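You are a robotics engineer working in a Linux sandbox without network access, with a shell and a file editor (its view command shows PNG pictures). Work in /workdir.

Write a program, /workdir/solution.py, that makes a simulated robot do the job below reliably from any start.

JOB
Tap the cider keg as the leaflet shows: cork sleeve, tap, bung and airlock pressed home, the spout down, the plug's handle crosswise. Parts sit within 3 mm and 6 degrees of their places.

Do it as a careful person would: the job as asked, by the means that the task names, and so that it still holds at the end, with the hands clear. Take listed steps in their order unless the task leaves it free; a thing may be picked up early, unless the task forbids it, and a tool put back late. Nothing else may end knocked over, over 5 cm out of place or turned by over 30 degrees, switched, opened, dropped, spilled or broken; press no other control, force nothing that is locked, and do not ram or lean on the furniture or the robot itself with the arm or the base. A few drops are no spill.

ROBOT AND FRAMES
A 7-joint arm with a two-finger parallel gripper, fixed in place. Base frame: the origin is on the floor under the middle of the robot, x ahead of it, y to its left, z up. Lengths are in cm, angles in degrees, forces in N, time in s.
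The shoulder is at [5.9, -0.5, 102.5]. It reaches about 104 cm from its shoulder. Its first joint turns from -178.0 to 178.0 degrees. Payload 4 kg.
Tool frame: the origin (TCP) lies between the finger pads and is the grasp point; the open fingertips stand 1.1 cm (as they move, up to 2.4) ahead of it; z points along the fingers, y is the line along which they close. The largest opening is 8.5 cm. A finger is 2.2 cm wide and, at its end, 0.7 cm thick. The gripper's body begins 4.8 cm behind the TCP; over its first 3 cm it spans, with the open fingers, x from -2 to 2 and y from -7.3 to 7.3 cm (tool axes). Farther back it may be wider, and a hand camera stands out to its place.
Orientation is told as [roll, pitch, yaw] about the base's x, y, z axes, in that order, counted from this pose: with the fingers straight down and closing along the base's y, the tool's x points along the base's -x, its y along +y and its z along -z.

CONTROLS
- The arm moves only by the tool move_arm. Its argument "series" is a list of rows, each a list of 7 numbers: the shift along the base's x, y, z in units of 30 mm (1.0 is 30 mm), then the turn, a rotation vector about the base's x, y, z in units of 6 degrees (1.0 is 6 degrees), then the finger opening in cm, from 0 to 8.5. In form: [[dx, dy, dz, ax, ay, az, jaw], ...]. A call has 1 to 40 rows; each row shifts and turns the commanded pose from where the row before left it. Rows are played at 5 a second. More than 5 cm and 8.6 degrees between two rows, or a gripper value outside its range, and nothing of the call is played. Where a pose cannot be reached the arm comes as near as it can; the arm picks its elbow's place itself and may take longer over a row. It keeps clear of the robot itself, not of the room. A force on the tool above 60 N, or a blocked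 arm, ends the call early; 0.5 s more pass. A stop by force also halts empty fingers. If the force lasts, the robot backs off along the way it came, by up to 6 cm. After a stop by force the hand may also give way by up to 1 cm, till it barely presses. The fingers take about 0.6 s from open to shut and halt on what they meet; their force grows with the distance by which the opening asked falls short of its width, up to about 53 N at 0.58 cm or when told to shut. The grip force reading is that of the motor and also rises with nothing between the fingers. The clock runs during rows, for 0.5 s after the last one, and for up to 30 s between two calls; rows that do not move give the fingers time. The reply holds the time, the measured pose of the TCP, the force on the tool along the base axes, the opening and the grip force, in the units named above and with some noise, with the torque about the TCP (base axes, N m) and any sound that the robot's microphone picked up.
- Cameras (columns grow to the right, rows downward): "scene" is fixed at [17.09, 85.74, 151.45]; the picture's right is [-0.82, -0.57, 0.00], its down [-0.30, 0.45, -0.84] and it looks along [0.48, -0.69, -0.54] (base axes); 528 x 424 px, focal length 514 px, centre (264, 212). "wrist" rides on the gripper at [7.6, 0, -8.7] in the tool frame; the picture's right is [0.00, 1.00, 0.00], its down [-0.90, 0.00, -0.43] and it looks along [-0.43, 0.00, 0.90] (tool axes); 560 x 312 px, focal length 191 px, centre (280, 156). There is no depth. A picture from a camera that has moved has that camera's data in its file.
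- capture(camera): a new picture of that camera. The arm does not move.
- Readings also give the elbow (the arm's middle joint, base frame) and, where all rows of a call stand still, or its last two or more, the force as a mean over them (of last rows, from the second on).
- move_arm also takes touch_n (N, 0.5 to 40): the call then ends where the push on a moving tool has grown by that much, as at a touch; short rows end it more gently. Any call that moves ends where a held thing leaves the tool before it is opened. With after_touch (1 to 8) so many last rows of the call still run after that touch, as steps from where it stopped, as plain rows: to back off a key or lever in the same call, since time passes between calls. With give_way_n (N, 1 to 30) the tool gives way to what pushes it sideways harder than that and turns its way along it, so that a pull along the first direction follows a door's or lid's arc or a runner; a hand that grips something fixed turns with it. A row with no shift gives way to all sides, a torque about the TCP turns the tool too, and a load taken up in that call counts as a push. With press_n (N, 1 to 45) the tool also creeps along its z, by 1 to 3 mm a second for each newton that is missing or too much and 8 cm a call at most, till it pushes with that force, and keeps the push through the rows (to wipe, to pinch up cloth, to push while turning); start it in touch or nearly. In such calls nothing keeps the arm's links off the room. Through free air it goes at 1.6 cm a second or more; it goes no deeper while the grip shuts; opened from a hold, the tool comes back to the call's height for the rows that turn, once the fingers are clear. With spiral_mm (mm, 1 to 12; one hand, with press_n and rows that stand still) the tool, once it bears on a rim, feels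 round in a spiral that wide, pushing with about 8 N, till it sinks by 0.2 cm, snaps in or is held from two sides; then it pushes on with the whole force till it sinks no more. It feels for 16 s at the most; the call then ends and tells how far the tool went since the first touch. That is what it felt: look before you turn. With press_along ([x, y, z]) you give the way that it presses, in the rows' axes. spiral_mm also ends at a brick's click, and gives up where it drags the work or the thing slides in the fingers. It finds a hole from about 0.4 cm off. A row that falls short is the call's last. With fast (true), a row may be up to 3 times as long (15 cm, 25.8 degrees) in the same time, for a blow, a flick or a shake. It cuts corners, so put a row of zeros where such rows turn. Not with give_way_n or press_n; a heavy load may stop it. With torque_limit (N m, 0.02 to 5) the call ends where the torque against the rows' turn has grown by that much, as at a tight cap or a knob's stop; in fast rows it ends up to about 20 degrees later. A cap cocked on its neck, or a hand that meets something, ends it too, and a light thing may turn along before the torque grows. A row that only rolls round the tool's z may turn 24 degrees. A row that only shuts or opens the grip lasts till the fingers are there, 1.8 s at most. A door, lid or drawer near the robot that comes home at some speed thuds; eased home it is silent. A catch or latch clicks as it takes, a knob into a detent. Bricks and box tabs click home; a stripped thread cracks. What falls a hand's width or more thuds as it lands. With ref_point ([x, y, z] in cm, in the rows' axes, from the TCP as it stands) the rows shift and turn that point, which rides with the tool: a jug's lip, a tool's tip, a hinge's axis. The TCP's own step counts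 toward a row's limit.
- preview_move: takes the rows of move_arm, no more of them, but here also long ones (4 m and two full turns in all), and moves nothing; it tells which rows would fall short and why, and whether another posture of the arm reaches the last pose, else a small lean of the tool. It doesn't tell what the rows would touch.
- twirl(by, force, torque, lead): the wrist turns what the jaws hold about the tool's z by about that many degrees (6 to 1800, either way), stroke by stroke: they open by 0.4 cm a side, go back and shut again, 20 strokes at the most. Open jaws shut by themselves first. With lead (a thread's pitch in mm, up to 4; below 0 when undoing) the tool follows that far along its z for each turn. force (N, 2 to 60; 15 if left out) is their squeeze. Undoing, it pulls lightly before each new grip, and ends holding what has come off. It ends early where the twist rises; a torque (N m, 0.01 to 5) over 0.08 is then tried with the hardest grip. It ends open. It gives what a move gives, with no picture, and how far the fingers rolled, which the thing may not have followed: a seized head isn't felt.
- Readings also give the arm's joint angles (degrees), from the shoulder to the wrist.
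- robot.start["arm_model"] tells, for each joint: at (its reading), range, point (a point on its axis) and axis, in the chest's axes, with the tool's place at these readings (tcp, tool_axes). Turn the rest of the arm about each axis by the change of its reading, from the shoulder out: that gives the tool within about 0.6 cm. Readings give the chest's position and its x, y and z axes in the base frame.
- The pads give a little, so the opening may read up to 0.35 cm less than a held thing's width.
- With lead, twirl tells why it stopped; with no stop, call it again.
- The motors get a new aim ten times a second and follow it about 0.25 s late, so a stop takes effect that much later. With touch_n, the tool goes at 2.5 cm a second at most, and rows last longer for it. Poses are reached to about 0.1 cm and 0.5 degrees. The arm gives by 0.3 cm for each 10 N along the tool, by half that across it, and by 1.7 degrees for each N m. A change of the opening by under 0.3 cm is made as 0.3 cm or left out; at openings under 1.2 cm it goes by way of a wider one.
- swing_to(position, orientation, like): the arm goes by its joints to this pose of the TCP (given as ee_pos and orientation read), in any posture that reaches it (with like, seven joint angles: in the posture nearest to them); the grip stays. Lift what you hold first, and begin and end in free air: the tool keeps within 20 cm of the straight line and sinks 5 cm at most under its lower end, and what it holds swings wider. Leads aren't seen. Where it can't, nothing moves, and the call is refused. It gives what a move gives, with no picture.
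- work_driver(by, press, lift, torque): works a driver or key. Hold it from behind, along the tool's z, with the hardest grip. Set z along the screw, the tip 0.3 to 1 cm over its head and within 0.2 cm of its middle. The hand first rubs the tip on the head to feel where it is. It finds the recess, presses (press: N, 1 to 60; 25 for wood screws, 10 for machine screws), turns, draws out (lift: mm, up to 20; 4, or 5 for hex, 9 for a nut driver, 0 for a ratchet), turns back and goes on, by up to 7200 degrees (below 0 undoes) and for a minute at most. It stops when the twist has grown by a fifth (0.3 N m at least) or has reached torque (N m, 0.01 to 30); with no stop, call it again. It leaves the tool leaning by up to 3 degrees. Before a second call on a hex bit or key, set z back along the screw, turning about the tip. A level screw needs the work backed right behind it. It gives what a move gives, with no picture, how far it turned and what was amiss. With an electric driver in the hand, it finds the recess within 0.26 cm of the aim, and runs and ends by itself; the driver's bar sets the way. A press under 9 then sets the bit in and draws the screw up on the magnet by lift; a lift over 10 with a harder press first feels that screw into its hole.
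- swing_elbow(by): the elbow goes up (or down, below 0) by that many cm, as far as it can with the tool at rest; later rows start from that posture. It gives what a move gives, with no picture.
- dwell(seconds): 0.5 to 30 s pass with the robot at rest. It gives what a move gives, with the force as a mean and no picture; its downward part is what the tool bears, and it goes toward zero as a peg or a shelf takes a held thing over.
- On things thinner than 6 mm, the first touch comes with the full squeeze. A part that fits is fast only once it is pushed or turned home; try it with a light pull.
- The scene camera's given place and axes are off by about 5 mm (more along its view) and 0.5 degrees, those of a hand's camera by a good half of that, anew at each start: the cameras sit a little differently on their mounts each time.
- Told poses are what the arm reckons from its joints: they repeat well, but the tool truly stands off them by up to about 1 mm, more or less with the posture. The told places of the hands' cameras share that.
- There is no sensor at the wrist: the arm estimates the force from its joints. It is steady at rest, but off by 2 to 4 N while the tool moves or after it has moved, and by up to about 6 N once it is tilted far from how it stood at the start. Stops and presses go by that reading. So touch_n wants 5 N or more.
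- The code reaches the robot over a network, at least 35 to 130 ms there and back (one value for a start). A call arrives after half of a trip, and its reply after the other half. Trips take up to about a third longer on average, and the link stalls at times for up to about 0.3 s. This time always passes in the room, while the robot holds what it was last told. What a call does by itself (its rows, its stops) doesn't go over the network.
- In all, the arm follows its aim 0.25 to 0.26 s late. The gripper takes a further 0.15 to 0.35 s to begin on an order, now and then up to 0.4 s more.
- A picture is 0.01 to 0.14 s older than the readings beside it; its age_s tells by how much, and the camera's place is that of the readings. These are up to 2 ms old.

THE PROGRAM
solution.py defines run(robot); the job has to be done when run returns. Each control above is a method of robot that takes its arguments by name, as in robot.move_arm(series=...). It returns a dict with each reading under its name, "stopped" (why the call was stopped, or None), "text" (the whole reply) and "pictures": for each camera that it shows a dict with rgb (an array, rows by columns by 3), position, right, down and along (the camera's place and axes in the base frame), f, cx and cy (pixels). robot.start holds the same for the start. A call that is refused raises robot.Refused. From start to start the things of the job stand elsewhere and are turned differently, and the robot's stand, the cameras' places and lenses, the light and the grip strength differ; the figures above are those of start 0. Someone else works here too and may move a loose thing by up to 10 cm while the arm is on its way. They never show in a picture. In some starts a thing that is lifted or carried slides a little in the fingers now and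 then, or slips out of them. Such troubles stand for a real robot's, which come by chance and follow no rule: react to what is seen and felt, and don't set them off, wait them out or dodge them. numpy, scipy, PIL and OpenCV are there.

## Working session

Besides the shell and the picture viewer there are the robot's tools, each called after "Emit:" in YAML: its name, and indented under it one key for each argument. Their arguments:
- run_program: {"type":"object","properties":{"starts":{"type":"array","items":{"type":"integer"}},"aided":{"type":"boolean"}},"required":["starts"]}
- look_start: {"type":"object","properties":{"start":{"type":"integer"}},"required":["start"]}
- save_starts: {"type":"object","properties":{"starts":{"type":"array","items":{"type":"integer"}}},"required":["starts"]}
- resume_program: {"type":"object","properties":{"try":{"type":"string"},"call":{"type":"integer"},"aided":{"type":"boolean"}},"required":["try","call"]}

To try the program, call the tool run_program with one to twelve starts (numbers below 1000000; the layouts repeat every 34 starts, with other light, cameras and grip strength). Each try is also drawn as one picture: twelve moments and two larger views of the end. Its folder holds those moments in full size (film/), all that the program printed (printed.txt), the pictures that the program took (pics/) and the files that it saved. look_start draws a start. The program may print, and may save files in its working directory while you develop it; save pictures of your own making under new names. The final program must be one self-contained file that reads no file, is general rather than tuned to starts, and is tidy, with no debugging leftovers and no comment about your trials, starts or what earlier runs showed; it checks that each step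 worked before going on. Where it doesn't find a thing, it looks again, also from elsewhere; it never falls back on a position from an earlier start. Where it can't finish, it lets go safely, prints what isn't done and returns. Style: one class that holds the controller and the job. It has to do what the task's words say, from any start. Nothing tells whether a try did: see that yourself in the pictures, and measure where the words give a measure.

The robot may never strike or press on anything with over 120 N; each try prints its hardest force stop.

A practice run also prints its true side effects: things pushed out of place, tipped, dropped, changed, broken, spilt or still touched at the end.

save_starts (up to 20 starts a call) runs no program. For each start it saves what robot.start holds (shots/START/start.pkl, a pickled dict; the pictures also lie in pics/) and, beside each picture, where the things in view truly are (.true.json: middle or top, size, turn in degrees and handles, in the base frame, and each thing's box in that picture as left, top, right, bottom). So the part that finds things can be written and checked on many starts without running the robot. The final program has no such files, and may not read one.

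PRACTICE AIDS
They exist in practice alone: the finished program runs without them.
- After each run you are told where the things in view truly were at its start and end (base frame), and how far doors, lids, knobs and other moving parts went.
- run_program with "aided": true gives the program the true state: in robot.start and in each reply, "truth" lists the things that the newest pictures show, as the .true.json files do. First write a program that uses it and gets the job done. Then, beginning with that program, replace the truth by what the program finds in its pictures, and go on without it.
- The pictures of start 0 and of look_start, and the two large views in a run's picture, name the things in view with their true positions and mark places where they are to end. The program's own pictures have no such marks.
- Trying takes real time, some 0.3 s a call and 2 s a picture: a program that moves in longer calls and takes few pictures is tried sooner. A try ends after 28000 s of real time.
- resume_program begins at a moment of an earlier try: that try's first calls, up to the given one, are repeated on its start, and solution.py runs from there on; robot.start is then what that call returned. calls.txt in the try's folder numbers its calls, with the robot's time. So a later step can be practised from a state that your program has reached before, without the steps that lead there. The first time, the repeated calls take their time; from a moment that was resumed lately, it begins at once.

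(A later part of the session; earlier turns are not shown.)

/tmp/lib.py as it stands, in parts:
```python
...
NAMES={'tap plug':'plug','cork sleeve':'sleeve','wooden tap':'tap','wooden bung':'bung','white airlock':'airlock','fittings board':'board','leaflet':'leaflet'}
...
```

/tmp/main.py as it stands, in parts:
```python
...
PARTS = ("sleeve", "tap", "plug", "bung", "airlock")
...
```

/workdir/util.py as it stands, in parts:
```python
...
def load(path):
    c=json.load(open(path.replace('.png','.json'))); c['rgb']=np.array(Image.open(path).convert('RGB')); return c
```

```bash
cd /tmp; cat > t_end.py <<'EOF'
from lib import *
for f in sorted(glob.glob('/workdir/runs/'+sys.argv[1]+'/all.pkl')):
    A=pickle.load(open(f,'rb')); T={}; H={}
    for s in A['shots']:
        for t in s['truth'] or []:
            n=NAMES[t['name']]; T[n]=t
            if n=='bung' and 'bung' in s['seated']+['bung']*(t['centre'][2]>95): H.setdefault(s['call'],(t.get('tilt'),t['centre'][2]))
    if T['airlock']['centre'][2]<90: continue
    print(f.split('/')[-2],[(n,T[n]['centre'],T[n].get('tilt')) for n in ('bung','airlock')],[T[n].get('tilt') for n in PARTS[:3]],' '.join('%s'%v[0] for v in H.values()))
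EOF
python t_end.py '0[23][3467]_*'; grep -h "sits \(bung\|airlock\)" /workdir/runs/034_start{50,72}/log.txt | sed 's/^ *//'
```

```text
026_start0 [('bung', [69.4, -2.0, 95.9], 1), ('airlock', [69.3, -2.0, 99.3], 1)] [90, 90, 1] 1 2 2 1 1 1 1 1 1 1 1 1 1 1 1 1
026_start1 [('bung', [49.4, 13.0, 95.9], 1), ('airlock', [49.4, 13.0, 99.3], 1)] [90, 90, 0] 1 1 1 0 0 0 0 0 0 0 0 0 0 0 0 0 0 0 0 0 1 1 1 1 1 1 1 1
026_start41 [('bung', [49.4, 13.0, 95.9], 2), ('airlock', [49.4, 12.9, 99.3], 2)] [90, 90, 3] 1 2 2 1 1 1 1 1 2 2 2 2 2 2 2 2
026_start42 [('bung', [49.4, 8.0, 95.9], 1), ('airlock', [49.4, 8.1, 99.3], 1)] [90, 90, 0] 1 1 1 1 1 1 1 1 1 1 1 1 1 1 1 1 1
027_start36 [('bung', [49.4, 23.0, 95.9], 1), ('airlock', [49.4, 23.0, 99.3], 1)] [90, 90, 1] 1 4 1 1 2 3 2 2 2 2 2 2 2 2 2 1 1 1 1 1 0 0 0 0 0 0 0 0 0 0 1 1 1 1 1 1 1 1
027_start39 [('bung', [49.4, 28.0, 96.0], 1), ('airlock', [49.3, 28.0, 99.4], 1)] [90, 90, 1] 1 3 3 1 1 1 1 1 1 1 1 1 1 1 1 1
027_start45 [('bung', [49.4, 13.0, 95.9], 0), ('airlock', [49.4, 13.0, 99.3], 0)] [90, 90, 1] 1 1 1 1 1 1 0 0 0 0 0 0 0 0 0 0 0 0 0
027_start50 [('bung', [54.4, 28.0, 95.8], 1), ('airlock', [54.4, 27.9, 99.3], 1)] [90, 90, 1] 1 19 19 1 1 1 1 1 1 1 1 1 1 1 1 1
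027_start52 [('bung', [69.4, -12.0, 95.9], 0), ('airlock', [69.4, -12.0, 99.3], 0)] [90, 90, 1] 2 1 1 1 1 1 0 0 0 0 0 0 0 0
027_start56 [('bung', [49.4, 8.0, 95.8], 1), ('airlock', [49.4, 7.9, 99.3], 1)] [90, 90, 1] 1 1 1 0 0 0 0 0 1 1 1 1 1 1 1 1
027_start58 [('bung', [64.4, -7.0, 95.9], 1), ('airlock', [64.3, -7.1, 99.3], 1)] [90, 90, 1] 1 1 1 1 1 1 1 1 1 1 1 1 1 1
027_start63 [('bung', [71.7, 5.3, 95.9], 1), ('airlock', [71.8, 5.3, 99.3], 1)] [90, 90, 2] 0 3 3 7 7 2 2 2 2 2 1 1 1 1 1 1 1 1
033_start50 [('bung', [54.4, 28.0, 95.8], 2), ('airlock', [54.4, 28.1, 99.3], 2)] [90, 90, 0] 1 0 0 1 1 1 1 1 2 2 2 2 2 2 2 2
033_start51 [('bung', [54.4, 13.0, 95.9], 1), ('airlock', [54.4, 12.9, 99.3], 1)] [90, 90, 0] 2 8 16 16 0 0 0 0 0 1 1 1 1 1 1 1 1
033_start53 [('bung', [49.4, 13.0, 95.9], 1), ('airlock', [49.4, 12.9, 99.3], 1)] [90, 90, 0] 1 1 1 0 0 0 0 0 0 0 0 0 1 1 1 1 1 1 1 1
033_start62 [('bung', [51.2, -18.7, 95.9], 0), ('airlock', [51.2, -18.7, 99.3], 0)] [90, 90, 0] 5 14 14 0 0 0 0 0 0 0 0 0 0 0 0 0
033_start63 [('bung', [71.7, 5.2, 95.9], 0), ('airlock', [71.7, 5.2, 99.3], 0)] [90, 90, 1] 1 1 1 1 1 1 1 1 1 1 1 1 1 1 1 1 1 1 1 1 0 0 0 0 0 0 0 0
034_start50 [('bung', [54.4, 27.9, 95.8], 3), ('airlock', [54.4, 27.7, 99.2], 3)] [90, 90, 1] 1 6 6 0 0 0 0 0 3 3 3 3 3 3 3 3
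034_start57 [('bung', [49.4, 8.0, 95.9], 1), ('airlock', [49.4, 7.9, 99.3], 1)] [90, 90, 0] 1 13 13 2 2 2 2 2 1 1 1 1 1 1 1 1
034_start69 [('bung', [49.4, 13.0, 95.9], 0), ('airlock', [49.4, 13.0, 99.3], 0)] [90, 90, 0] 1 1 1 1 1 1 0 0 0 0 0 0 0 0
034_start71 [('bung', [54.4, 8.0, 95.9], 1), ('airlock', [54.4, 8.1, 99.3], 1)] [90, 90, 0] 1 10 10 0 0 0 0 0 1 1 1 1 1 1 1 1
034_start72 [('bung', [59.4, 18.0, 95.8], 3), ('airlock', [59.4, 18.2, 99.3], 3)] [90, 90, 1] 1 0 4 4 0 0 0 0 0 3 3 3 3 3 3 3 3
034_start74 [('bung', [64.6, 26.5, 95.9], 1), ('airlock', [64.6, 26.6, 99.3], 1)] [90, 90, 1] 0 0 3 3 4 4 3 3 3 3 3 1 1 1 1 1 1 1 1
034_start75 [('bung', [49.4, 13.0, 95.9], 1), ('airlock', [49.4, 13.0, 99.3], 1)] [90, 90, 1] 1 10 10 3 3 8 8 8 1 3 3 0 0 0 0 0 1 1 1 1 1 1 1 1
034_start77 [('bung', [59.4, 8.0, 95.9], 1), ('airlock', [59.4, 8.1, 99.3], 1)] [90, 90, 0] 1 1 1 1 1 1 1 1 1 1 1 1 1 1
034_start79 [('bung', [49.4, 13.0, 95.9], 1), ('airlock', [49.3, 13.0, 99.3], 1)] [90, 90, 0] 1 16 16 2 2 2 2 2 2 2 2 2 2 2 2 2 2 2 1 1 1 1 1 1 1 1
034_start92 [('bung', [64.4, -7.0, 95.9], 2), ('airlock', [64.4, -6.9, 99.3], 2)] [90, 90, 0] 1 4 1 0 3 2 7 7 1 1 1 1 1 2 2 2 2 2 2 2 2
sits bung False off [0.07 0.   1.17] ang [-4.57 -3.47  0.  ] sup 0.84 err [-0.05 -0.14 -0.03]
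sits bung True off [ 0.03 -0.02 -0.1 ] ang [-0.    0.04 -0.  ] sup 0.84 err [ 0.02 -0.17 -0.  ]
sits airlock True off [ 0.07 -0.14 -0.15] ang [ 2.93 -0.16  0.  ] sup 0.96 err [ 0.05 -0.08 -0.02]
sits airlock True off [ 0.05 -0.17 -0.19] ang [ 3.34 -0.1  -0.  ] sup 0.95 err [ 0.03 -0.11 -0.05]
sits bung False off [ 0.05 -0.11  1.24] ang [-3.06 -3.08  0.  ] sup 0.91 err [-0.1  -0.09  0.04]
sits bung True off [-0.04 -0.01 -0.05] ang [-0.14  0.37 -0.  ] sup 0.86 err [-0.08 -0.09  0.05]
sits airlock True off [-0.01  0.1  -0.09] ang [-3.37 -0.58 -0.  ] sup 0.92 err [-0.07 -0.08 -0.05]
sits airlock True off [-0.02  0.09 -0.08] ang [-3.3 -0.6 -0. ] sup 0.92 err [-0.08 -0.09 -0.04]
```

```bash
cd /workdir; ls; wc -l src/*.py; cat src/build.sh 2>/dev/null || cat build.sh; cat /tmp/ed.py
```

```text
P.pkl
P2.pkl
P3.pkl
base.py
build.sh
crop.py
dbg.py
dbg_rec.py
fitdev.py
pics
runs
shapes.py
shots
solution.py
src
src_v1
src_v2
src_v3
src_v4
start0
t1.py
t2.py
t3.py
t4.py
t5.py
util.py
  274 src/a_geometry.py
  263 src/b_vision.py
  122 src/c_arm.py
  110 src/d_grasps.py
  807 src/e_class.py
 1576 total
#!/bin/sh
cd /workdir && cat src/[a-y]_*.py $1 > solution.py && cd /tmp && mkdir -p chk && cd chk && python -c "import sys; sys.path.insert(0,'/workdir'); import solution"
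import re,os
os.chdir('/workdir')
def sub(f, a, b, n=1):
    f=[x for x in ('src/a_geometry.py','src/b_vision.py','src/c_arm.py','src/d_grasps.py','src/e_class.py') if x[4]==f][0] if len(f)==1 else f
    s=open(f).read(); assert s.count(a)>=1, (f,a); assert n==0 or s.count(a)==n, (f,a,s.count(a)); open(f,'w').write(s.replace(a,b))
def method(name, new, f='src/e_class.py'):
    s=open(f).read(); m=re.search(r'^    def '+name+r'\(.*?(?=^    def |^    # ---|^\ndef run)', s, re.S|re.M); assert m, name
    open(f,'w').write(s[:m.start()]+(new.strip('\n')+'\n\n' if new else '')+s[m.end():])
```

```bash
cd /workdir/src; cat e_class.py | head -520
```

```text
class KegTapper:
    """The controller and the job. A step that fails raises RuntimeError, and is tried again after a new look."""

    def __init__(self, robot):
        self.robot = robot
        self.arm = arm_model(robot.start)
        self.stand = [obstacle(solid(lathe((6.5, 60), (6.5, 109), sides=12)), shift(self.arm.shoulder * (1, 1, 0))),
                      obstacle(solid(lathe((4, 60), (4, 200), sides=8)), shift((*MAST, 0)))]
        self.random = np.random.default_rng(0)
        self.mounts = {"scene": np.eye(4), "wrist": np.eye(4)}
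        self.places, self.lay = {}, {}
        self.views, self.table = [], np.zeros(AREA.shape[:2], np.float32)
        self.part, self.tried = None, []
        self.lost, self.snapped, self.shaken, self.seated = {}, set(), set(), []
        self.held = self.in_hand = self.grasp = None
        self.jaw = robot.start["grip_width"]
        self.rest, self.strain = np.zeros(3), np.zeros(3)
        self.read(robot.start)

    # ------------------------------------------------------------ moving

    def read(self, reply):
        """Takes in a reply, notices a snap or a lost part, and gives why the call was stopped, if it was."""
        self.tool, self.joints = read_pose(reply), np.radians(reply["joint angles"])
        self.width = reply["grip_width"]
        self.force = np.array(reply.get("mean force") or reply["wrist_force"])
        if "snap" in str(reply.get("heard")):
            self.snapped.add(self.part)
        if "pop" in str(reply.get("heard")):
            self.shaken.update(self.seated)
        if self.held:
            self.places[self.held] = self.tool @ self.in_hand
        if self.held and (self.width < 0.5 or "left the tool" in str(reply["stopped"])):
            name, self.held = self.held, None
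            if not self.in_hole(name):
                self.forget(name)
            raise RuntimeError(f"the {name} has slipped out of the fingers")
        return reply["stopped"]

    def move(self, goal, pace=1.0, **options):
        """Moves the tool in a straight line, by at most so many cm a row; keeps count of how far it lags its aim."""
        way, turn = (goal - self.tool)[:3, 3], turn_between(self.tool, goal)
        count = int(min(max(norm(way) / pace, norm(turn) / (4 * DEG)), 39)) + 1
        row = [*(way / 3 / count).tolist(), *(turn / (6 * DEG) / count).tolist(), self.jaw]
        stopped = self.read(self.robot.move_arm(series=[row] * count, **options))
        self.strain = np.zeros(3) if stopped else self.strain + (goal - self.tool)[:3, 3]
        return stopped

    def go(self, goal, within=0.3):
        """Moves through what should be free air, and makes sure that the tool has arrived."""
        for _ in range(3):
            stopped = self.move(goal, touch_n=12)
            if stopped:
                raise RuntimeError(f"the hand has met something ({stopped})")
            miss = max(norm((goal - self.tool)[:3, 3]), 10 * norm(turn_between(self.tool, goal)))
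            if miss < within:
                break
        if miss > 0.4:
            raise RuntimeError("the arm has fallen short")

    def touch(self, goal):
        """Moves slowly towards the goal till the tool meets something; pushes count from the force before it."""
        self.rest, self.strain = self.force, np.zeros(3)
        self.move(goal, pace=0.25, touch_n=7)

    def push(self, axis, limit, distance):
        """Pushes along the axis, harder each step and giving way sideways, till the part snaps in, the force
        reaches the limit or the tool has gone that far."""
        start, snapped = self.tool[:3, 3], len(self.snapped)
        for _ in range(25):
            force = self.rest - self.force
            if len(self.snapped) > snapped or force @ axis > limit or (self.tool[:3, 3] - start) @ axis > distance:
                break
            wanted = min(max(force @ axis, 3) + 5, limit + 3) * axis
            if self.move(shift(give(self.tool, wanted - force)) @ self.tool, pace=0.3):
                break

    def bear(self, axis, force, rows, **options):
        """Plays rows while the robot keeps up a push along the axis; gives why it stopped, if it did."""
        series = [[0, 0, 0, *(turn / (6 * DEG)).tolist(), self.jaw] for turn in rows]
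        stopped = self.read(self.robot.move_arm(series=series, press_n=force, press_along=axis.tolist(), **options))
        self.strain = np.zeros(3) if stopped else give(self.tool, self.rest - self.force)
        return stopped

    def ease(self):
        """Takes the push off, all but a trace, so that the tool stays where it is."""
        if norm(self.strain) > 0.3:
            self.move(shift(0.15 * unit(self.strain) - self.strain) @ self.tool, pace=0.5)

    def grip(self, jaw):
        """Opens or shuts the fingers, and waits till they stand still."""
        self.jaw, before = float(jaw), np.inf
        while abs(self.width - jaw) > 0.2 and abs(self.width - before) > 0.1:
            before = self.width
            self.read(self.robot.move_arm(series=[[0, 0, 0, 0, 0, 0, self.jaw]] * 2))

    def obstacles(self, without=None):
        return self.stand + [obstacle(body, place) for name, place in self.places.items() if name != without
                             for body in MODELS[name].bulk]

    def moving_points(self):
        """Points all over the hand and what it holds, in the tool's frame."""
        load = [apply(self.in_hand, MODELS[self.held].skin)] if self.held else []
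        return np.vstack([hand_points(self.width)] + load)

    def way_is_clear(self, way, obstacles):
        """Whether straight joint moves through these postures keep clear; nearer the ends they may come closer."""
        shares = np.linspace(0, 1, 7, endpoint=False)[:, None]
        joints = np.vstack([a + shares * (b - a) for a, b in zip(way, way[1:])] + [way[-1]])
        tools, pivots, axes = forward(self.arm, joints)
        gaps = clearance(tools, self.moving_points(), obstacles, 2.0)
        points = apply(tools, self.moving_points())
        needed = np.minimum(*(0.75 * gaps[end] - 0.1 + 0.1 * norm(points - points[end]).min(1) for end in (0, -1)))
        forearms = shift(pivots[:, 3]) @ facing(pivots[:, 5] - pivots[:, 3], axes[:, 3])
        room = clearance(forearms, np.linspace(0 * Z, self.arm.fore * Z, 9), obstacles[1:], 7.5)
        return (gaps >= np.minimum(needed, 1.5)).all() and room.min() > room[0] - 0.5

    def risk(self, tools):
        """How badly a fall of the held part could end at these poses: worst from high up and near the table's edge."""
        points = apply(tools @ self.in_hand, [MODELS[self.held].middle])[..., 0, :]
        room = sample(self.table, (points[..., 1::-1] - AREA[0, 0, 1::-1]) / AREA_PITCH)
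        drop = np.maximum(points[..., 2] - TABLE, 0)
        return 0.01 * drop + 0.5 - 0.5 * np.tanh((room - 2 - 0.6 * drop) / 6)

    def track(self, line, obstacles, margin):
        """Shifts each of a line of poses so that they make a short and safe track, which keeps a margin from all things."""
        offsets = self.random.normal(0, (7, 7, 12), (200, 3)) * np.linspace(0, 1, 200)[:, None] ** 0.7
        stops = shift(offsets) @ line[:, None]
        gaps = clearance(stops.reshape(-1, 4, 4), self.moving_points()[::3], obstacles, margin).reshape(len(line), -1)
        rates = 1 + 10 * self.risk(stops) if self.held else np.ones(gaps.shape)
        totals, tracks = np.zeros(1), line[None, :1]
        for poses, rate, gap in [*zip(stops, rates, gaps), (line[-1:], rates[-1, :1], margin)]:
            lengths = norm(poses[:, None, :3, 3] - tracks[:, -1, :3, 3])
            costs = totals + lengths * rate[:, None] + (0.15 if min(lengths.shape) > 1 else 0.5) * lengths ** 2
            tracks = np.hstack([tracks[costs.argmin(1)], poses[:, None]])
            totals = costs.min(1) + 30 * (margin - gap) + 300 * (gap < 0.5)
        return tracks[0, 1:-1]

    def way_to(self, goal):
        """A clear chain of postures to the goal; the joints turn about evenly while the TCP keeps to a track."""
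        obstacles = self.obstacles(without=self.held)
        start, end = forward(self.arm, np.array([self.joints, goal]))[0][:, :3, 3]
        for attempt in range(10):
            stride = 1.0 if self.held or attempt > 1 else 2.0
            count = 2 + int(max(np.abs(goal - self.joints).max() / (25 * DEG), norm(end - start) / 8) / stride)
            shares = np.linspace(0, 1, count)[:, None]
            even = self.joints + shares * (goal - self.joints)
            even += (attempt > 4) * np.sin(np.pi * shares) * self.random.normal(0, 20 * DEG, 7)
            line = pose(forward(self.arm, even)[0][:, :3, :3], start + shares * (end - start))
            stops = self.track(line, obstacles, (2.5 if self.held else 4) + 0.4 * attempt)
            way = np.vstack([self.joints, converge(self.arm, even, stops, turning=0.2), goal])
            steps = np.abs(np.diff(way, axis=0)).max(1)
            way = way[np.r_[True, np.minimum(steps[:-1], steps[1:]) > 1 * DEG, True]]
            if steps.max() < 70 * DEG and self.way_is_clear(way, obstacles):
                return way[1:]
        return None

    def reach(self, *tools):
        """Brings the tool through free air to the first pose, in a posture from which it can go on to the others.
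        Gives whether there was a clear way."""
        (joints,), (costs,) = postures_along(self.arm, np.array(tools)[:, None])
        for _ in range(8):
            best = (costs + travel(self.joints, joints)).argmin()
            if np.isinf(costs[best]):
                break
            costs[np.abs(joints - joints[best]).max(1) < 25 * DEG] = np.inf
            way = self.way_to(converge(self.arm, joints[[best]], tools[0][None])[0])
            if way is not None and all(self.swing_step(posture) for posture in way):
                return True
        return False

    def swing(self, *tools):
        if not self.reach(*tools):
            raise RuntimeError("there is no clear way for the arm")

    def swing_step(self, joints):
        """Goes to a posture, or to its pose in a straight line if the robot refuses that; gives whether it got there."""
        tool = forward(self.arm, joints[None])[0][0]
        turn = tool[:3, :3] @ FINGERS_DOWN
        angles = np.arctan2((turn[2, 1], -turn[2, 0], turn[1, 0]), (turn[2, 2], norm(turn[:2, 0]), turn[0, 0]))
        try:
            stopped = self.read(self.robot.swing_to(position=tool[:3, 3].tolist(), like=np.degrees(joints).tolist(),
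                                                    orientation=np.degrees(angles).tolist()))
        except self.robot.Refused:
            if np.abs(joints - self.joints).max() > 55 * DEG or not self.line_is_clear(tool):
                return False
            stopped = self.move(tool, touch_n=12)
        if stopped:
            raise RuntimeError(f"the arm was stopped on its way ({stopped})")
        return norm((tool - self.tool)[:3, 3]) < 1 and norm(turn_between(tool, self.tool)) < 5 * DEG

    def line_is_clear(self, goal):
        shares = np.linspace(0, 1, 9)
        turn = turn_between(self.tool, goal)
        tools = pose((spin(turn, shares) @ self.tool)[:, :3, :3], np.linspace(self.tool[:3, 3], goal[:3, 3], 9))
        gaps = clearance(tools, self.moving_points(), self.obstacles(without=self.held), 1.5)
        return gaps.min() > 0.6 * gaps[[0, -1]].min() - 0.1

    # ------------------------------------------------------------ looking

    def picture(self, camera):
        return new_view(camera, self.robot.capture(camera=camera)["pictures"][camera], self.tool, self.width)

    def look_at(self, spot, side, distance=28.0):
        """Takes a picture of a spot with the hand's camera, from as near to this side of it as the arm can."""
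        azimuth, elevation, farther, roll = grid(circle(12), np.arange(20, 90, 13) * DEG, (-4, 0, 7), circle(12)).T
        sides = slope(azimuth, elevation)
        tools = (shift(spot + (distance + farther)[:, None] * sides) @ facing(-sides, Z) @ spin(Z, roll)
                 @ spin(X, -12 * DEG) @ inverse(CAMERA))
        joints, awkward = postures(self.arm, tools)
        costs = (awkward + travel(self.joints, joints)).min(1)
        costs += 6 * norm(sides - unit(side)) + 0.08 * np.abs(farther) + 4 * (1 + tools[:, 2, 2])
        points, obstacles = self.moving_points(), self.obstacles(without=self.held)
        free = (tool for tool in tools[np.argsort(costs)[:np.isfinite(costs).sum()]]
                if clearance(tool[None], points, obstacles, 4.0) > 2.5)
        if any(self.reach(tool) for tool in islice(free, 0, 20, 5)):
            return self.picture("wrist")
        raise RuntimeError("the camera cannot be brought there")

    def eye(self, view):
        return view.told @ self.mounts[view.camera]

    def sights(self, views, name, spot=None):
        """The views, each with its camera's pose and the pixels in which the named thing could be told at the spot."""
        sights = []
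        for view in views:
            eye = self.eye(view)
            covering = [(body, view.tool) for body in view.hand]
            for other, place in self.places.items():
                for body in MODELS[other].solids if other != name else ():
                    if other != "board" or spot is not None and may_hide(body, place, eye[:3, 3], spot):
                        covering.append((body, place))
            sights.append((view, eye, (~silhouette(view, eye, covering)).astype(np.float32)))
        return sights

    def refine(self, name, place, views, slack, reaches):
        """Fits a thing to the pictures' edges from this pose on; gives the pose and how well it shows there (0 to 1)."""
        places, _, support = fit_edges(views, {**self.places, name: place}, self.mounts, {name: slack}, reaches)
        middle = apply(places[name], [MODELS[name].middle])
        colour = colour_match(MODELS[name], places[name][None], middle, self.sights(views, name, middle[0]))
        return places[name], (support[name] + colour.item()) / 2

    def search_fixture(self, name, views, area):
        """The pose and the sureness of the keg, the board or the leaflet, whose middle lies over the area."""
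        shape = MODELS[name]
        sights = self.sights(views, name)
        offsets = grid(*[np.linspace(-0.45, 0.45, 15) * shape.radius] * 2, (0,))
        guesses = []
        for peak in colour_peaks(shape.solids[0].colour, shape.radius, area + shape.middle[2] * Z, sights, 20):
            away = bearing(peak - self.arm.shoulder)
            turns = spin(Z, circle(24) if name == "board" else away + np.linspace(-80, 80, 17) * DEG)
            scores = colour_match(shape, turns, peak + offsets, sights)
            for k in np.argsort(-scores.max(1))[:5]:
                guesses.append((scores[k].max(), shift(peak + offsets[scores[k].argmax()]) @ turns[k] @ shift(-shape.middle)))
        guesses.sort(key=lambda guess: -guess[0])
        fits = [self.refine(name, place, views, freedom((3, 3, 0), (0, 0, 15)), (10, 7, 5, 3, 2)) for _, place in guesses[:8]]
< truncated lines 259-277 >
...guesses.sort(key=lambda guess: -guess[0])
        fits = [self.refine(name, place, views, freedom(0.5, 15), (6, 4, 3, 2)) for _, place in guesses[:20]]
        place, _ = max(fits, key=lambda fit: fit[1], default=(None, 0))
        return self.refine(name, place, views, freedom(0.5, 15), (3, 2, 1.5, 1.5)) if fits else (None, 0)

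    def middle(self, name):
        return apply(self.places[name], MODELS[name].middle)

    def bare_table(self, views):
        """A mask over the places of AREA: where the views agree on bare table."""
        green = counted = 0
        for view, eye, valid in self.sights(views, None):
            pixels = project(view, apply(inverse(eye), AREA))
            seen = sample(valid, pixels)
            green, counted = green + seen * sample(cv2.blur(view.colours["table"], (3, 3)), pixels), counted + seen
        bare = cv2.medianBlur((green > 0.5 * counted + 0.1).astype(np.uint8), 5)
        _, patches, sizes, _ = cv2.connectedComponentsWithStats(bare)
        return bare * (sizes[patches, cv2.CC_STAT_AREA] > 200)

    def measure_table(self):
        """Notes for each place of AREA how far it lies inside the table's edge."""
        mask = self.bare_table(self.views) | (self.table > 0)
        if not mask.any():
            raise RuntimeError("the table is not to be seen")
        self.table = inside(cv2.fillConvexPoly(mask, cv2.convexHull(cv2.findNonZero(mask)), 1))

    def find_fixtures(self):
        """Finds the keg, the board and the leaflet roughly, in the scene's picture and if need be from above."""
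        views = [self.picture("scene")]
        distance = norm(AREA[::2, ::2, :2] - self.arm.shoulder[:2])
        area = AREA[::2, ::2][(distance > 28) & (distance < 110)]
        for direction in np.array((30, -10, 60, -50, 0)) * DEG:
            for name in FIXTURES:
                if name not in self.places:
                    place, sureness = self.search_fixture(name, views, area)
                    self.places.update({name: place} if sureness > 0.33 else {})
            if "keg" in self.places and "board" in self.places:
                return
            spot = self.arm.shoulder * (1, 1, 0) + 55 * heading(direction) + TABLE * Z
            views = views[1:] + [self.look_at(spot, slope(direction + np.pi, 70 * DEG), 50), self.picture("scene")]
        raise RuntimeError("the keg and the board are not to be seen")

    def survey(self):
        """Looks over the table from several sides: finds the fixtures, the cameras' mounts and the loose parts."""
        self.grip(WIDE_OPEN)
        self.find_fixtures()
        board, keg = self.places["board"], self.places["keg"]
        back = bearing(self.arm.shoulder - board[:3, 3])
        views = [self.look_at(apply(board, (0, 4, 2)), slope(back - 60 * DEG, 60 * DEG)),
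                 self.look_at(apply(board, (6, 0, 2)), slope(back + np.pi, 70 * DEG)),
                 self.look_at(apply(board, (0, -6, 2)), slope(back + 60 * DEG, 60 * DEG)),
                 self.look_at(apply(keg, (-8, 0, 12)), slope(bearing(-keg[:3, 0]) - 20 * DEG, 45 * DEG), 24)]
        self.views = views + [self.picture("scene")]
        for _ in range(2):
            for name, reach in [("board", 14)] + [("keg", 5)] * (not self.seated):
                fits = [self.search_fixture(name, views, AREA[norm(AREA - self.places[name][:3, 3]) < reach]),
                        self.refine(name, self.places[name], views, freedom((1, 1, 0), (0, 0, 3)), (3, 2))]
                self.places[name] = max(fits, key=lambda fit: fit[1])[0]
            self.calibrate()
        self.measure_table()
        for name in ("tap", "sleeve", "bung", "airlock", "plug"):
            if name not in self.seated and not self.in_hole(name):
                self.forget(name)
                place, sureness = self.search_part(name, self.views)
                self.places.update({name: place} if sureness > SURE else {})

    def calibrate(self):
        """Fits the fixtures and the two cameras' mounts to the survey's pictures."""
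        flat = freedom((1, 1, 0), (0, 0, 3))
        near = {"keg": flat, "board": flat, "wrist": freedom(0.3, 0.3)}
        far = {"scene": freedom((0.5, 0.5, 1), 0.5), **({"leaflet": 2 * flat} if "leaflet" in self.places else {})}
        before, fixtures = self.places["keg"], {name: self.places[name] for name in FIXTURES if name in self.places}
        for views, slack, reaches in ((self.views[:-1], near, (4, 3, 2, 2, 1.5)),
                                      (self.views, {**far, "keg": flat / 999, "board": flat / 999}, (10, 7, 5, 3)),
                                      (self.views, {**near, **far}, (3, 2, 2, 1.5))):
            fixtures, self.mounts, _ = fit_edges(views, fixtures, self.mounts, slack, reaches)
        self.places.update(fixtures)
        self.places.update({name: fixtures["keg"] @ inverse(before) @ self.places[name] for name in self.seated})

    def forget(self, name):
        if name in self.places:
            self.lost[name] = self.middle(name)
            del self.places[name]

    def find(self, name):
        """Finds a loose part anew: near where it was last, then all round the keg and the board."""
        spots = [self.lost.get(name, self.middle("board")), *apply(self.places["keg"], [(-16, 0, 0), (0, 12, 0), (0, -12, 0), (16, 0, 0)]),
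                 *apply(self.places["board"], [(14, 0, 0), (0, 16, 0), (-10, 0, 0)])]
        views = []
        if norm(spots[0] - self.seat(name)[:3, 3]) < 6 and self.inspect(name):
            return
        self.grip(WIDE_OPEN)
        for spot in spots:
            for _ in range(3):
                side = bearing(spot - self.places["keg"][:3, 3]) + self.random.uniform(-1.5, 1.5)
                views.append(self.look_at((*spot[:2], TABLE + 2), slope(side, 55 * DEG), 22))
                place, sureness = self.search_part(name, views[-3:] + [self.picture("scene")])
                if sureness < 0.4:
                    break
                before, spot = spot, apply(place, MODELS[name].middle)
                if sureness > SURE and len(views) > 1 and norm((spot - before)[:2]) < 3:
                    self.places[name] = place
                    return
        raise RuntimeError(f"the {name} is not to be seen")

    def look_in_hand(self):
        """Fits the held part anew, as it may have slid or swivelled between the pads. One picture tells little of
        a slight swivel or of a slight slide along its line of sight, so these are left out."""
        name, view, fits = self.held, self.picture("wrist"), []
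        before, middle = self.places[name], MODELS[name].middle
        centre = shift(apply(self.in_hand, middle))
        swivels = ((0, 0.1), (0, 6), (-20, 6), (20, 6), (-40, 6), (40, 6))
        for (angle, play), x, z in product(swivels, (0, -0.7, 0.7), (0, -0.7, 0.7)):
            guess = shift((x, 0, z)) @ centre @ spin(Y, angle * DEG) @ inverse(centre) @ self.in_hand
            slack = {name: freedom((0.3, 0.15, 0.3), (play / 6, play, play / 6), guess[:3, :3].T)}
            places, _, support = fit_edges([view], {**self.places, name: self.tool @ guess}, self.mounts, slack,
                                           (7, 5, 3, 2, 1.5, 1.5))
            slide, swivel = apply(places[name], middle) - self.middle(name), turn_between(before, places[name])
            swivel *= norm(swivel) > 7 * DEG
            fits.append((support[name] - 0.04 * norm(slide) - 0.12 * norm(swivel) - 0.07 * swivel.any(), slide, swivel))
            if fits[0][0] > 0.77:
                break
        _, slide, swivel = max(fits, key=lambda fit: fit[0])
        sight = unit(self.middle(name) - self.eye(view)[:3, 3])
        slide -= np.clip(slide @ sight, -0.3, 0.3) * sight
        self.places[name] = about(shift(self.middle(name)), twist(np.r_[slide, swivel])) @ before
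        self.in_hand = inverse(self.tool) @ self.places[name]

    # ------------------------------------------------------------ planning

    def seat(self, name):
        return self.places[MODELS[name].host] @ MODELS[name].seat

    def height(self, name):
        """How far a part stands out of its seat."""
        return apply(inverse(self.seat(name)), self.places[name][:3, 3])[2]

    def in_hole(self, name):
        if name not in self.places or MODELS[name].host not in ("keg", *self.seated):
            return False
        offset = apply(inverse(self.seat(name)), self.places[name][:3, 3])
        return norm(offset[:2]) < 0.8 and -1.5 < offset[2] < MODELS[name].nose - 0.2

    def passage(self, name):
        """The motions away from its seat that a part goes through as it is put in; the farthest comes first."""
        shape = MODELS[name]
        steps = [shift(height * Z) for height in (shape.nose + STANDOFF, shape.nose / 2, -0.3)]
        twists = [spin(Z, side * shape.twists * TWIST) for side in (-1, 1) if shape.twists]
        return [about(self.seat(name), step) for step in steps + twists]

    def rate_poses(self, name, tools, jaws, motions, least):
        """How poor each pose of the tool is for taking or leaving a part; inf where it is out of reach or has less
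        than the least gap. The empty hand comes and goes along its z axis, and makes the motions with the part."""
        hovering, carried = tools @ shift(-HOVER * Z), [motion @ tools for motion in motions]
        gaps, obstacles = np.full(len(tools), ROOMY), self.obstacles(without=name)
        for legs, jaw in zip(([tools, *carried], [tools, tools @ shift(-2.5 * Z)], [hovering]), (*jaws, WIDE_OPEN)):
            for poses in legs:
                free = gaps > least
                found = clearance(poses[free], hand_points(jaw), obstacles, ROOMY, floor=TABLE - 0.3)
                gaps[free] = np.minimum(gaps[free], found)
        free, costs = gaps > least, np.full(len(tools), np.inf)
        joints, awkward = postures_along(self.arm, np.array([tools, hovering, *carried[:1], *carried[3:]])[:, free])
        costs[free] = (awkward + 0.5 * travel(self.joints, joints)).min(1)
        return costs + 1.5 * (1 + tools[:, 2, 2]) + 4 * (1 - gaps / ROOMY)

    def rate(self, name, grasps, place, motions, least=TIGHT):
        """For each grasp the best pose of the tool at a part's place, and how poor it is."""
        tools = place @ own_turns(name)[:, None] @ grasps.tool
        costs = np.zeros(tools.shape[:2])
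        for jaws in set(zip(grasps.width, grasps.opening)):
            alike = (grasps.width == jaws[0]) & (grasps.opening == jaws[1])
            poses = tools[:, alike].reshape(-1, 4, 4)
            costs[:, alike] = self.rate_poses(name, poses, jaws, motions, least).reshape(len(tools), -1)
        return tools[costs.argmin(0), np.arange(len(grasps))], costs.min(0)

    def plan(self, name):
        """Chooses how to take a part. Gives the grasp, the tool's pose for it and, if the part lies badly for
        going straight in, the places where it had better be laid down and taken anew."""
        plans = []
        for rough, least in ((False, TIGHT), (True, TIGHT), (True, GRAZING)):
            grasps = np.concatenate([holds(name)] + ([pinches(name)] if rough else [])).view(np.recarray)
            plans.append(self.best_plan(name, grasps, least))
            if plans[-1][0] < 2 * PINCH:
                break
        cost, *choice = min(plans, key=lambda plan: plan[0])
        if np.isinf(cost):
            raise RuntimeError(f"the hand cannot get at the {name}")
        return choice

    def best_plan(self, name, grasps, least):
        way_in = self.passage(name)
        tools, taking = self.rate(name, grasps, self.places[name], way_in[:2] if self.in_hole(name) else [], least)
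        taking += sum(norm(turn_between(tools, tool)) < 20 * DEG for tool in self.tried)
        putting, proper = np.full(len(grasps), np.inf), grasps.cost < PINCH
        putting[proper] = self.rate(name, grasps[proper], self.seat(name), way_in)[1]
        if np.isinf(taking).all():
            return np.inf,
        useful = np.isfinite(np.minimum(taking, putting))
        grasps, tools, taking, putting = grasps[useful], tools[useful], taking[useful], putting[useful]
        costs = grasps.cost + taking + putting
        cost, best, rests = costs.min(), costs.argmin(), []
        places = list(self.resting_places(name)) if cost > EASY + 3 else []
        for place in places:
            laying = grasps.cost + self.rate(name, grasps, place, LOWERING)[1]
            first, second = (laying + taking).min(), min((laying + putting).min(), 24)
            if max(first, second) + 0.1 * min(first, second) + 2 < cost:
                cost, best = max(first, second) + 0.1 * min(first, second) + 2, (laying + taking).argmin()
                rests = [place] + places
            if cost < EASY + 3:
                break
        return cost, grasps[best], tools[best], rests

    def resting_places(self, name):
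        """Poses at which a part could be laid down on bare table, clear of all else; the better ones first."""
        shape = MODELS[name]
        room = inside(self.bare_table(self.views + [self.picture("scene")]))
        for other in self.places.keys() - {name}:
            for corner in apply(self.places[other], MODELS[other].skin[::20]):
                room = np.minimum(room, norm(AREA[..., :2] - corner[:2]))
        costs = (np.maximum(0, 14 - room) + 0.25 * np.abs(norm(AREA[..., :2] - self.arm.shoulder[:2]) - 52)
                 + 0.5 * np.maximum(0, 20 - self.table) + 0.08 * norm(AREA - self.middle(name)) + 99 * (room < 5))
        turns = [spin(Z, yaw) @ spin(Y, tilt) @ spin(Z, roll) for tilt, roll in np.radians(shape.rests)
                 for yaw in np.radians((0, 70, -70, 180) if tilt or shape.rolls else (0,))]
        turns += list(spin(Z, circle(5)) @ pose(self.lay[name][:3, :3]))
        for _ in range(3):
            spot = AREA.reshape(-1, 3)[costs.argmin()]
            costs[norm(AREA - spot) < 6] += 99
            for turn in spin(Z, bearing(self.arm.shoulder - spot)) @ turns:
                under = apply(turn, shape.middle) * (1, 1, 0) + apply(turn, shape.corners)[:, 2].min() * Z
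                yield shift(spot - under) @ turn

    # ------------------------------------------------------------ handling

    def pick(self, name, grasp, planned):
        """Takes a part and lifts it; gives False if it turns out to be elsewhere than it was thought to be."""
        thought, lift = self.places[name], shift(-HOVER * Z)
        self.grip(WIDE_OPEN)
        self.swing(planned @ lift, planned)
        if not self.in_hole(name):
            slack = freedom((0.25, 0.25, 0), (1, 1, 4), thought[:3, :3].T)
            place, sureness = self.refine(name, thought, [self.picture("wrist")], slack, (7, 5, 3, 2, 1.5, 1.5))
            if sureness < SURE or norm(apply(place, MODELS[name].middle) - self.middle(name)) > 0.6:
                return False
            self.places[name] = place
```

```bash
cd /workdir/src; sed -n 255,280p e_class.py; echo ......; sed -n 506,810p e_class.py
```

```text
            for k in np.argsort(-scores.max(1))[:5]:
                guesses.append((scores[k].max(), shift(peak + offsets[scores[k].argmax()]) @ turns[k] @ shift(-shape.middle)))
        guesses.sort(key=lambda guess: -guess[0])
        fits = [self.refine(name, place, views, freedom((3, 3, 0), (0, 0, 15)), (10, 7, 5, 3, 2)) for _, place in guesses[:8]]
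        return max(fits, key=lambda fit: fit[1], default=(None, 0))

    def search_part(self, name, views):
        """The pose and the sureness of a loose part, wherever and however it lies on the table or the board."""
        shape, (turns, tilts), area = MODELS[name], lying_turns(name), AREA[self.table > 0]
        lowest = apply(turns, shape.corners - shape.middle)[..., 2].min(1)
        offsets = grid(*[np.linspace(-0.85, 0.85, 13) * min(shape.radius, 4)] * 2, np.arange(1, 4.6, 0.7))
        guesses = []
        for peak in colour_peaks(shape.solids[-1].colour, 3.5, np.vstack([area + 2 * Z, area + 3.8 * Z]),
                                 self.sights(views, name), 8):
            middles = offsets + (*peak[:2], TABLE)
            on_board = (np.abs(apply(inverse(self.places["board"]), middles)[:, :2]) < (9, 11)).all(1)
            gaps = lowest[:, None] + offsets[:, 2]
            scores = colour_match(shape, turns, middles, self.sights(views, name, peak))
            scores[(gaps < -0.45) | (gaps > 0.45 + 3.4 * on_board)] = -1
            for tilt in np.unique(tilts):
                for k in np.argsort(-scores.max(1) * (tilts == tilt))[:2]:
                    guesses.append((scores[k].max(), shift(middles[scores[k].argmax()]) @ turns[k] @ shift(-shape.middle)))
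        guesses.sort(key=lambda guess: -guess[0])
        fits = [self.refine(name, place, views, freedom(0.5, 15), (6, 4, 3, 2)) for _, place in guesses[:20]]
        place, _ = max(fits, key=lambda fit: fit[1], default=(None, 0))
        return self.refine(name, place, views, freedom(0.5, 15), (3, 2, 1.5, 1.5)) if fits else (None, 0)
......
                yield shift(spot - under) @ turn

    # ------------------------------------------------------------ handling

    def pick(self, name, grasp, planned):
        """Takes a part and lifts it; gives False if it turns out to be elsewhere than it was thought to be."""
        thought, lift = self.places[name], shift(-HOVER * Z)
        self.grip(WIDE_OPEN)
        self.swing(planned @ lift, planned)
        if not self.in_hole(name):
            slack = freedom((0.25, 0.25, 0), (1, 1, 4), thought[:3, :3].T)
            place, sureness = self.refine(name, thought, [self.picture("wrist")], slack, (7, 5, 3, 2, 1.5, 1.5))
            if sureness < SURE or norm(apply(place, MODELS[name].middle) - self.middle(name)) > 0.6:
                return False
            self.places[name] = place
        tool = shift(apply(self.places[name] @ inverse(thought), planned[:3, 3]) - planned[:3, 3]) @ planned
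        self.grip(grasp.opening)
        self.go(tool @ shift(-2 * Z))
        self.go(tool, within=0.15)
        self.grip(0)
        if self.width < 0.5 or grasp.cost < PINCH and not -0.45 < self.width - grasp.width < 0.3:
            self.grip(grasp.opening)
            self.go(tool @ lift)
            return False
        self.held, self.in_hand, self.grasp = name, inverse(planned) @ thought, grasp
        if self.in_hole(name):
            self.draw_out()
        else:
            self.go(tool @ lift)
        self.look_in_hand()
        return True

    def draw_out(self):
        """Pulls the held part straight out of its hole."""
        name = self.held
        out = self.seat(name)[:3, 2]
        self.rest, self.strain = self.force, np.zeros(3)
        self.push(out, 30, MODELS[name].nose - self.height(name))
        self.ease()
        self.snapped.discard(name)
        self.go(shift(STANDOFF * out) @ self.tool)

    def bring(self, place, motions):
        """Brings the held part near a place, short of it by the first motion. Gives the turn about its axis that
        it is to have there, or None if the hand could not leave it at that place."""
        grasps = grasp_table([inverse(self.in_hand)], self.grasp.width, self.grasp.opening, [0])
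        (tool,), (cost,) = self.rate(self.held, grasps, place, motions, GRAZING)
        if np.isinf(cost) or not self.reach(*(motion @ tool for motion in motions), tool @ shift(-HOVER * Z)):
            return None
        return inverse(place) @ tool @ self.in_hand

    def let_go(self):
        self.held = None
        self.grip(self.grasp.opening)
        self.move(self.tool @ shift(-HOVER * Z), touch_n=12)

    def lay_down(self, places):
        """Lays the held part down at the first of these places at which the hand can leave it, or else where it lay."""
        for place in [*places, self.lay[self.held]]:
            turn = self.bring(place, LOWERING)
            if turn is not None:
                self.look_in_hand()
                tool = place @ turn @ inverse(self.in_hand)
                self.go(shift(2 * Z) @ tool)
                self.touch(shift(-0.15 * Z) @ tool)
                self.ease()
                self.let_go()
                return
        raise RuntimeError(f"there is no place to lay the {self.held} down")

    def fetch(self, name):
        """Takes a part so that it can be put in; one that lies badly for that is first laid down elsewhere."""
        for _ in range(8):
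            if name not in self.places:
                self.find(name)
            if not self.in_hole(name):
                self.lay[name] = self.places[name]
            grasp, tool, rests = self.plan(name)
            self.tried.append(tool)
            if not self.pick(name, grasp, tool):
                self.tried.append(tool)
                self.forget(name)
            elif rests:
                self.lay_down(rests)
            else:
                return
        raise RuntimeError(f"the {name} could not be taken")

    # ------------------------------------------------------------ fitting

    def enter(self, name):
        """Starts the held part into its hole, feeling round for it under a light push."""
        shape, seat = MODELS[name], self.seat(name)
        turn = self.bring(seat, self.passage(name))
        if turn is None:
            raise RuntimeError(f"the {name} cannot be put in as it is held")

        def tool_at(offset):
            return seat @ shift(offset) @ spin(Z, -shape.twists * TWIST) @ turn @ inverse(self.in_hand)

        for aside in [np.zeros(3), *(0.5 * heading(circle(3)))]:
            self.go(tool_at((shape.nose + STANDOFF) * Z))
            self.look_in_hand()
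            self.go(tool_at(aside + (shape.nose + 0.6) * Z), within=0.15)
            self.rest = self.force
            stopped = self.bear(-seat[:3, 2], FEELING_PUSH, np.zeros((3, 3)), spiral_mm=7)
            if name in self.snapped:
                return
            tip = apply(inverse(seat) @ self.places[name], -shape.nose * Z)
            if tip[2] < (0.1 if "sank" in str(stopped) else -0.42):
                self.in_hand = inverse(self.tool) @ shift(-seat[:3, :3] @ (*tip[:2], max(0, tip[2] + 0.3))) @ self.places[name]
                self.move(tool_at(min(tip[2], -0.3) * Z + shape.nose * Z))
                return
            self.ease()
            self.go(shift(STANDOFF * seat[:3, 2]) @ self.tool)
        raise RuntimeError(f"the {name} does not go into its hole")

    def wiggle(self, name):
        """Works a part that sticks round in a narrow cone, while pushing it."""
        seat = self.seat(name)
        leans = WIGGLE * heading(circle(18)) @ seat[:3, :3].T
        leans = np.vstack([np.linspace(0, leans[0], 4), leans[1:], np.linspace(leans[0], 0, 4)])
        self.bear(-seat[:3, 2], WIGGLING_PUSH, np.diff(leans, axis=0), ref_point=(seat - self.tool)[:3, 3].tolist())

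    def push_held(self, name, limit):
        if name not in self.snapped:
            self.push(-self.seat(name)[:3, 2], limit, max(self.height(name), 0.15) + 0.25)

    def slide_in(self, name):
        self.push_held(name, WIGGLING_PUSH)
        if name not in self.snapped and self.height(name) > 0.6:
            self.wiggle(name)
        self.push_held(name, HELD_PUSH)

    def twist_in(self, name):
        """A stopper that drops in loosely is drawn back, turned a little and tried again, till it bites."""
        seat = self.seat(name)
        for left in range(2 * MODELS[name].twists, -1, -1):
            self.push(-seat[:3, 2], SLIDING_PUSH, self.height(name) - 0.3)
            if self.height(name) > 0.35 or name in self.snapped or not left:
                return
            self.ease()
            axis = pose(seat[:3, :3], self.places[name][:3, 3])
            self.move(about(axis, shift(1.1 * Z)) @ self.tool, pace=0.5)
            self.move(about(axis, spin(Z, TWIST)) @ self.tool)
            self.touch(about(axis, shift(-1.1 * Z)) @ self.tool)

    def put_in(self, name):
        """Fetches a part, puts it into its hole and pushes it as hard as the grip allows. One that may have to be
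        twisted in is only left standing in the hole if it is held from the side, as it would swivel."""
        if not self.held and not (name in self.snapped and self.in_hole(name)):
            self.fetch(name)
        if self.held:
            self.enter(name)
            if not MODELS[name].twists:
                self.slide_in(name)
            elif self.in_hand[2, 2] < -0.75:
                self.twist_in(name)
            self.ease()
            self.let_go()

    def press(self, name):
        """Presses a part home with the fingertips, which bear more than the grip does."""
        grasps, seat, back = pushes(name), self.seat(name), MODELS[name].back
        out = seat[:3, 2]
        upright = pose(seat[:3, :3], apply(self.places[name], back * Z) - back * out)
        tools, costs = self.rate(name, grasps, upright, [shift(2.5 * out)])
        if np.isinf(costs).all():
            raise RuntimeError(f"the fingertips cannot get at the {name}")
        tool = tools[(costs + grasps.cost).argmin()]
        self.grip(grasps.opening[0])
        self.swing(shift(2.5 * out) @ tool, tool)
        self.go(shift(1.8 * out) @ tool, within=0.15)
        self.touch(shift(-0.4 * out) @ tool)
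        self.push(-out, FIRM_PUSH, (self.tool - tool)[:3, 3] @ out + max(self.height(name), 0) + 0.6)
        if name not in self.snapped and (self.force - self.rest) @ out < 7:
            self.forget(name)
        self.ease()
        self.go(shift(2.5 * out) @ self.tool)

    def inspect(self, name):
        """Looks at a part's seat from two sides and notes how the part stands in it, straight or cocked.
        Gives whether it is there."""
        shape, seat = MODELS[name], self.seat(name)
        spot, front = apply(seat, shape.middle), bearing(-self.places["keg"][:3, 0])
        self.grip(WIDE_OPEN)
        views = [self.look_at(spot, slope(front + side * DEG, 35 * DEG), 17) for side in (-60, 60)]

        def fit(guess, shifts, tilts):
            slack = {name: freedom(shifts, (tilts, tilts, 8 if shape.rolls else 0)), "wrist": freedom(0.05, 0.1),
                     shape.host: freedom(0, 0)}
            places, _, support = fit_edges(views, {**self.places, name: seat @ guess}, self.mounts, slack,
                                           (5, 3, 2, 1.5, 1.5))
            return support[name] - 0.02 * (tilts - 2), places[name]

        fits = [fit(shift(out * Z), (0.1, 0.1, 0.6), 2) for out in np.arange(0, shape.nose, 0.4)]
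        if name not in self.snapped and max(support for support, _ in fits) < 0.7:
            fits += [fit(spin(axis, tilt * DEG) @ shift(share * shape.nose * Z), 0.4, 8)
                     for axis, tilt, share in product(heading(circle(8)), (15, 35), (0.35, 0.7))]
        support, place = max(fits, key=lambda fit: fit[0])
        self.places.update({name: place} if support > PRESENT else {})
        return support > PRESENT

    def lean(self, name):
        """How far a part's axis is off that of its seat."""
        return np.arccos(min(self.places[name][:3, 2] @ self.seat(name)[:3, 2], 1))

    def sits_right(self, name):
        """Whether a part is within 3 mm and 6 degrees of its seat, and has snapped in if it is of that kind."""
        seat, place = self.seat(name), self.places[name]
        home = name in self.snapped or not MODELS[name].snaps and self.height(name) < 0.2
        return home and norm((place - seat)[:3, 3]) < 0.3 and norm(turn_between(seat, place)) < 6 * DEG

    def drive_home(self, name):
        """Presses a part that is in its hole till it has snapped and is seen to sit right; gives whether it does."""
        for left in (2, 1, 0):
            if self.inspect(name) and self.sits_right(name):
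                self.places[name] = self.seat(name)
                return True
            if not left or not self.in_hole(name) or self.lean(name) > 25 * DEG:
                return False
            self.press(name)

    # ------------------------------------------------------------ the job

    def back_off(self):
        """Takes the hand, with what it holds, a little away from whatever it has met."""
        self.ease()
        if self.held and self.in_hole(self.held) and self.held not in self.snapped:
            self.draw_out()
        elif self.held and self.in_hole(self.held):
            self.let_go()
        else:
            ways = [self.tool @ shift(-3 * Z), shift(3 * Z) @ self.tool, self.tool]
            gaps = clearance(np.array(ways), self.moving_points(), self.obstacles(without=self.held), 2.0)
            self.move(ways[gaps.argmax()], touch_n=12)

    def start_afresh(self):
        """Frees the hand and looks over the table again."""
        self.back_off()
        if self.held:
            self.lay_down(self.resting_places(self.held))
        self.survey()

    def attempt(self, step, *arguments):
        """Does a step. After a failure it starts afresh, unless only the part has got lost, and tries again."""
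        trouble = None
        for tries in range(8):
            try:
                if trouble and (self.part in self.places or tries > 1):
                    self.start_afresh()
                return step(*arguments)
            except RuntimeError as error:
                trouble = error
        raise trouble

    def fit(self, name):
        self.part, self.tried = name, []
        for _ in range(4):
            self.attempt(self.put_in, name)
            if self.attempt(self.drive_home, name):
                self.seated.append(name)
                return
            self.snapped.discard(name)
        raise RuntimeError(f"the {name} does not sit right")

    def confirm(self, name):
        """Makes sure that a part, and with it the one that it sits in, has stayed home."""
        self.part = name
        if name in self.shaken:
            self.attempt(self.press, name)
        if not self.attempt(self.drive_home, name):
            self.seated.remove(name)
            raise RuntimeError(f"the {name} has not stayed home")

    def withdraw(self):
        """Lets go of what is still held, on the table if it can, and takes the hand clear."""
        with suppress(RuntimeError):
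            if self.held:
                self.attempt(self.start_afresh)
        with suppress(RuntimeError):
            if self.held:
                self.move(shift((TABLE - self.tool[2, 3]) * Z) @ self.tool, touch_n=7)
                self.let_go()
            self.swing(read_pose(self.robot.start))

    def run(self):
        try:
            self.attempt(self.survey)
            for name in PARTS:
                self.fit(name)
            for name in ("airlock", "tap", "plug"):
                self.confirm(name)
        except RuntimeError as trouble:
            print(f"Not done: {', '.join(name for name in PARTS if name not in self.seated)}: {trouble}.")
        else:
            print("The keg is tapped.")
        self.withdraw()


def run(robot):
    KegTapper(robot).run()
```

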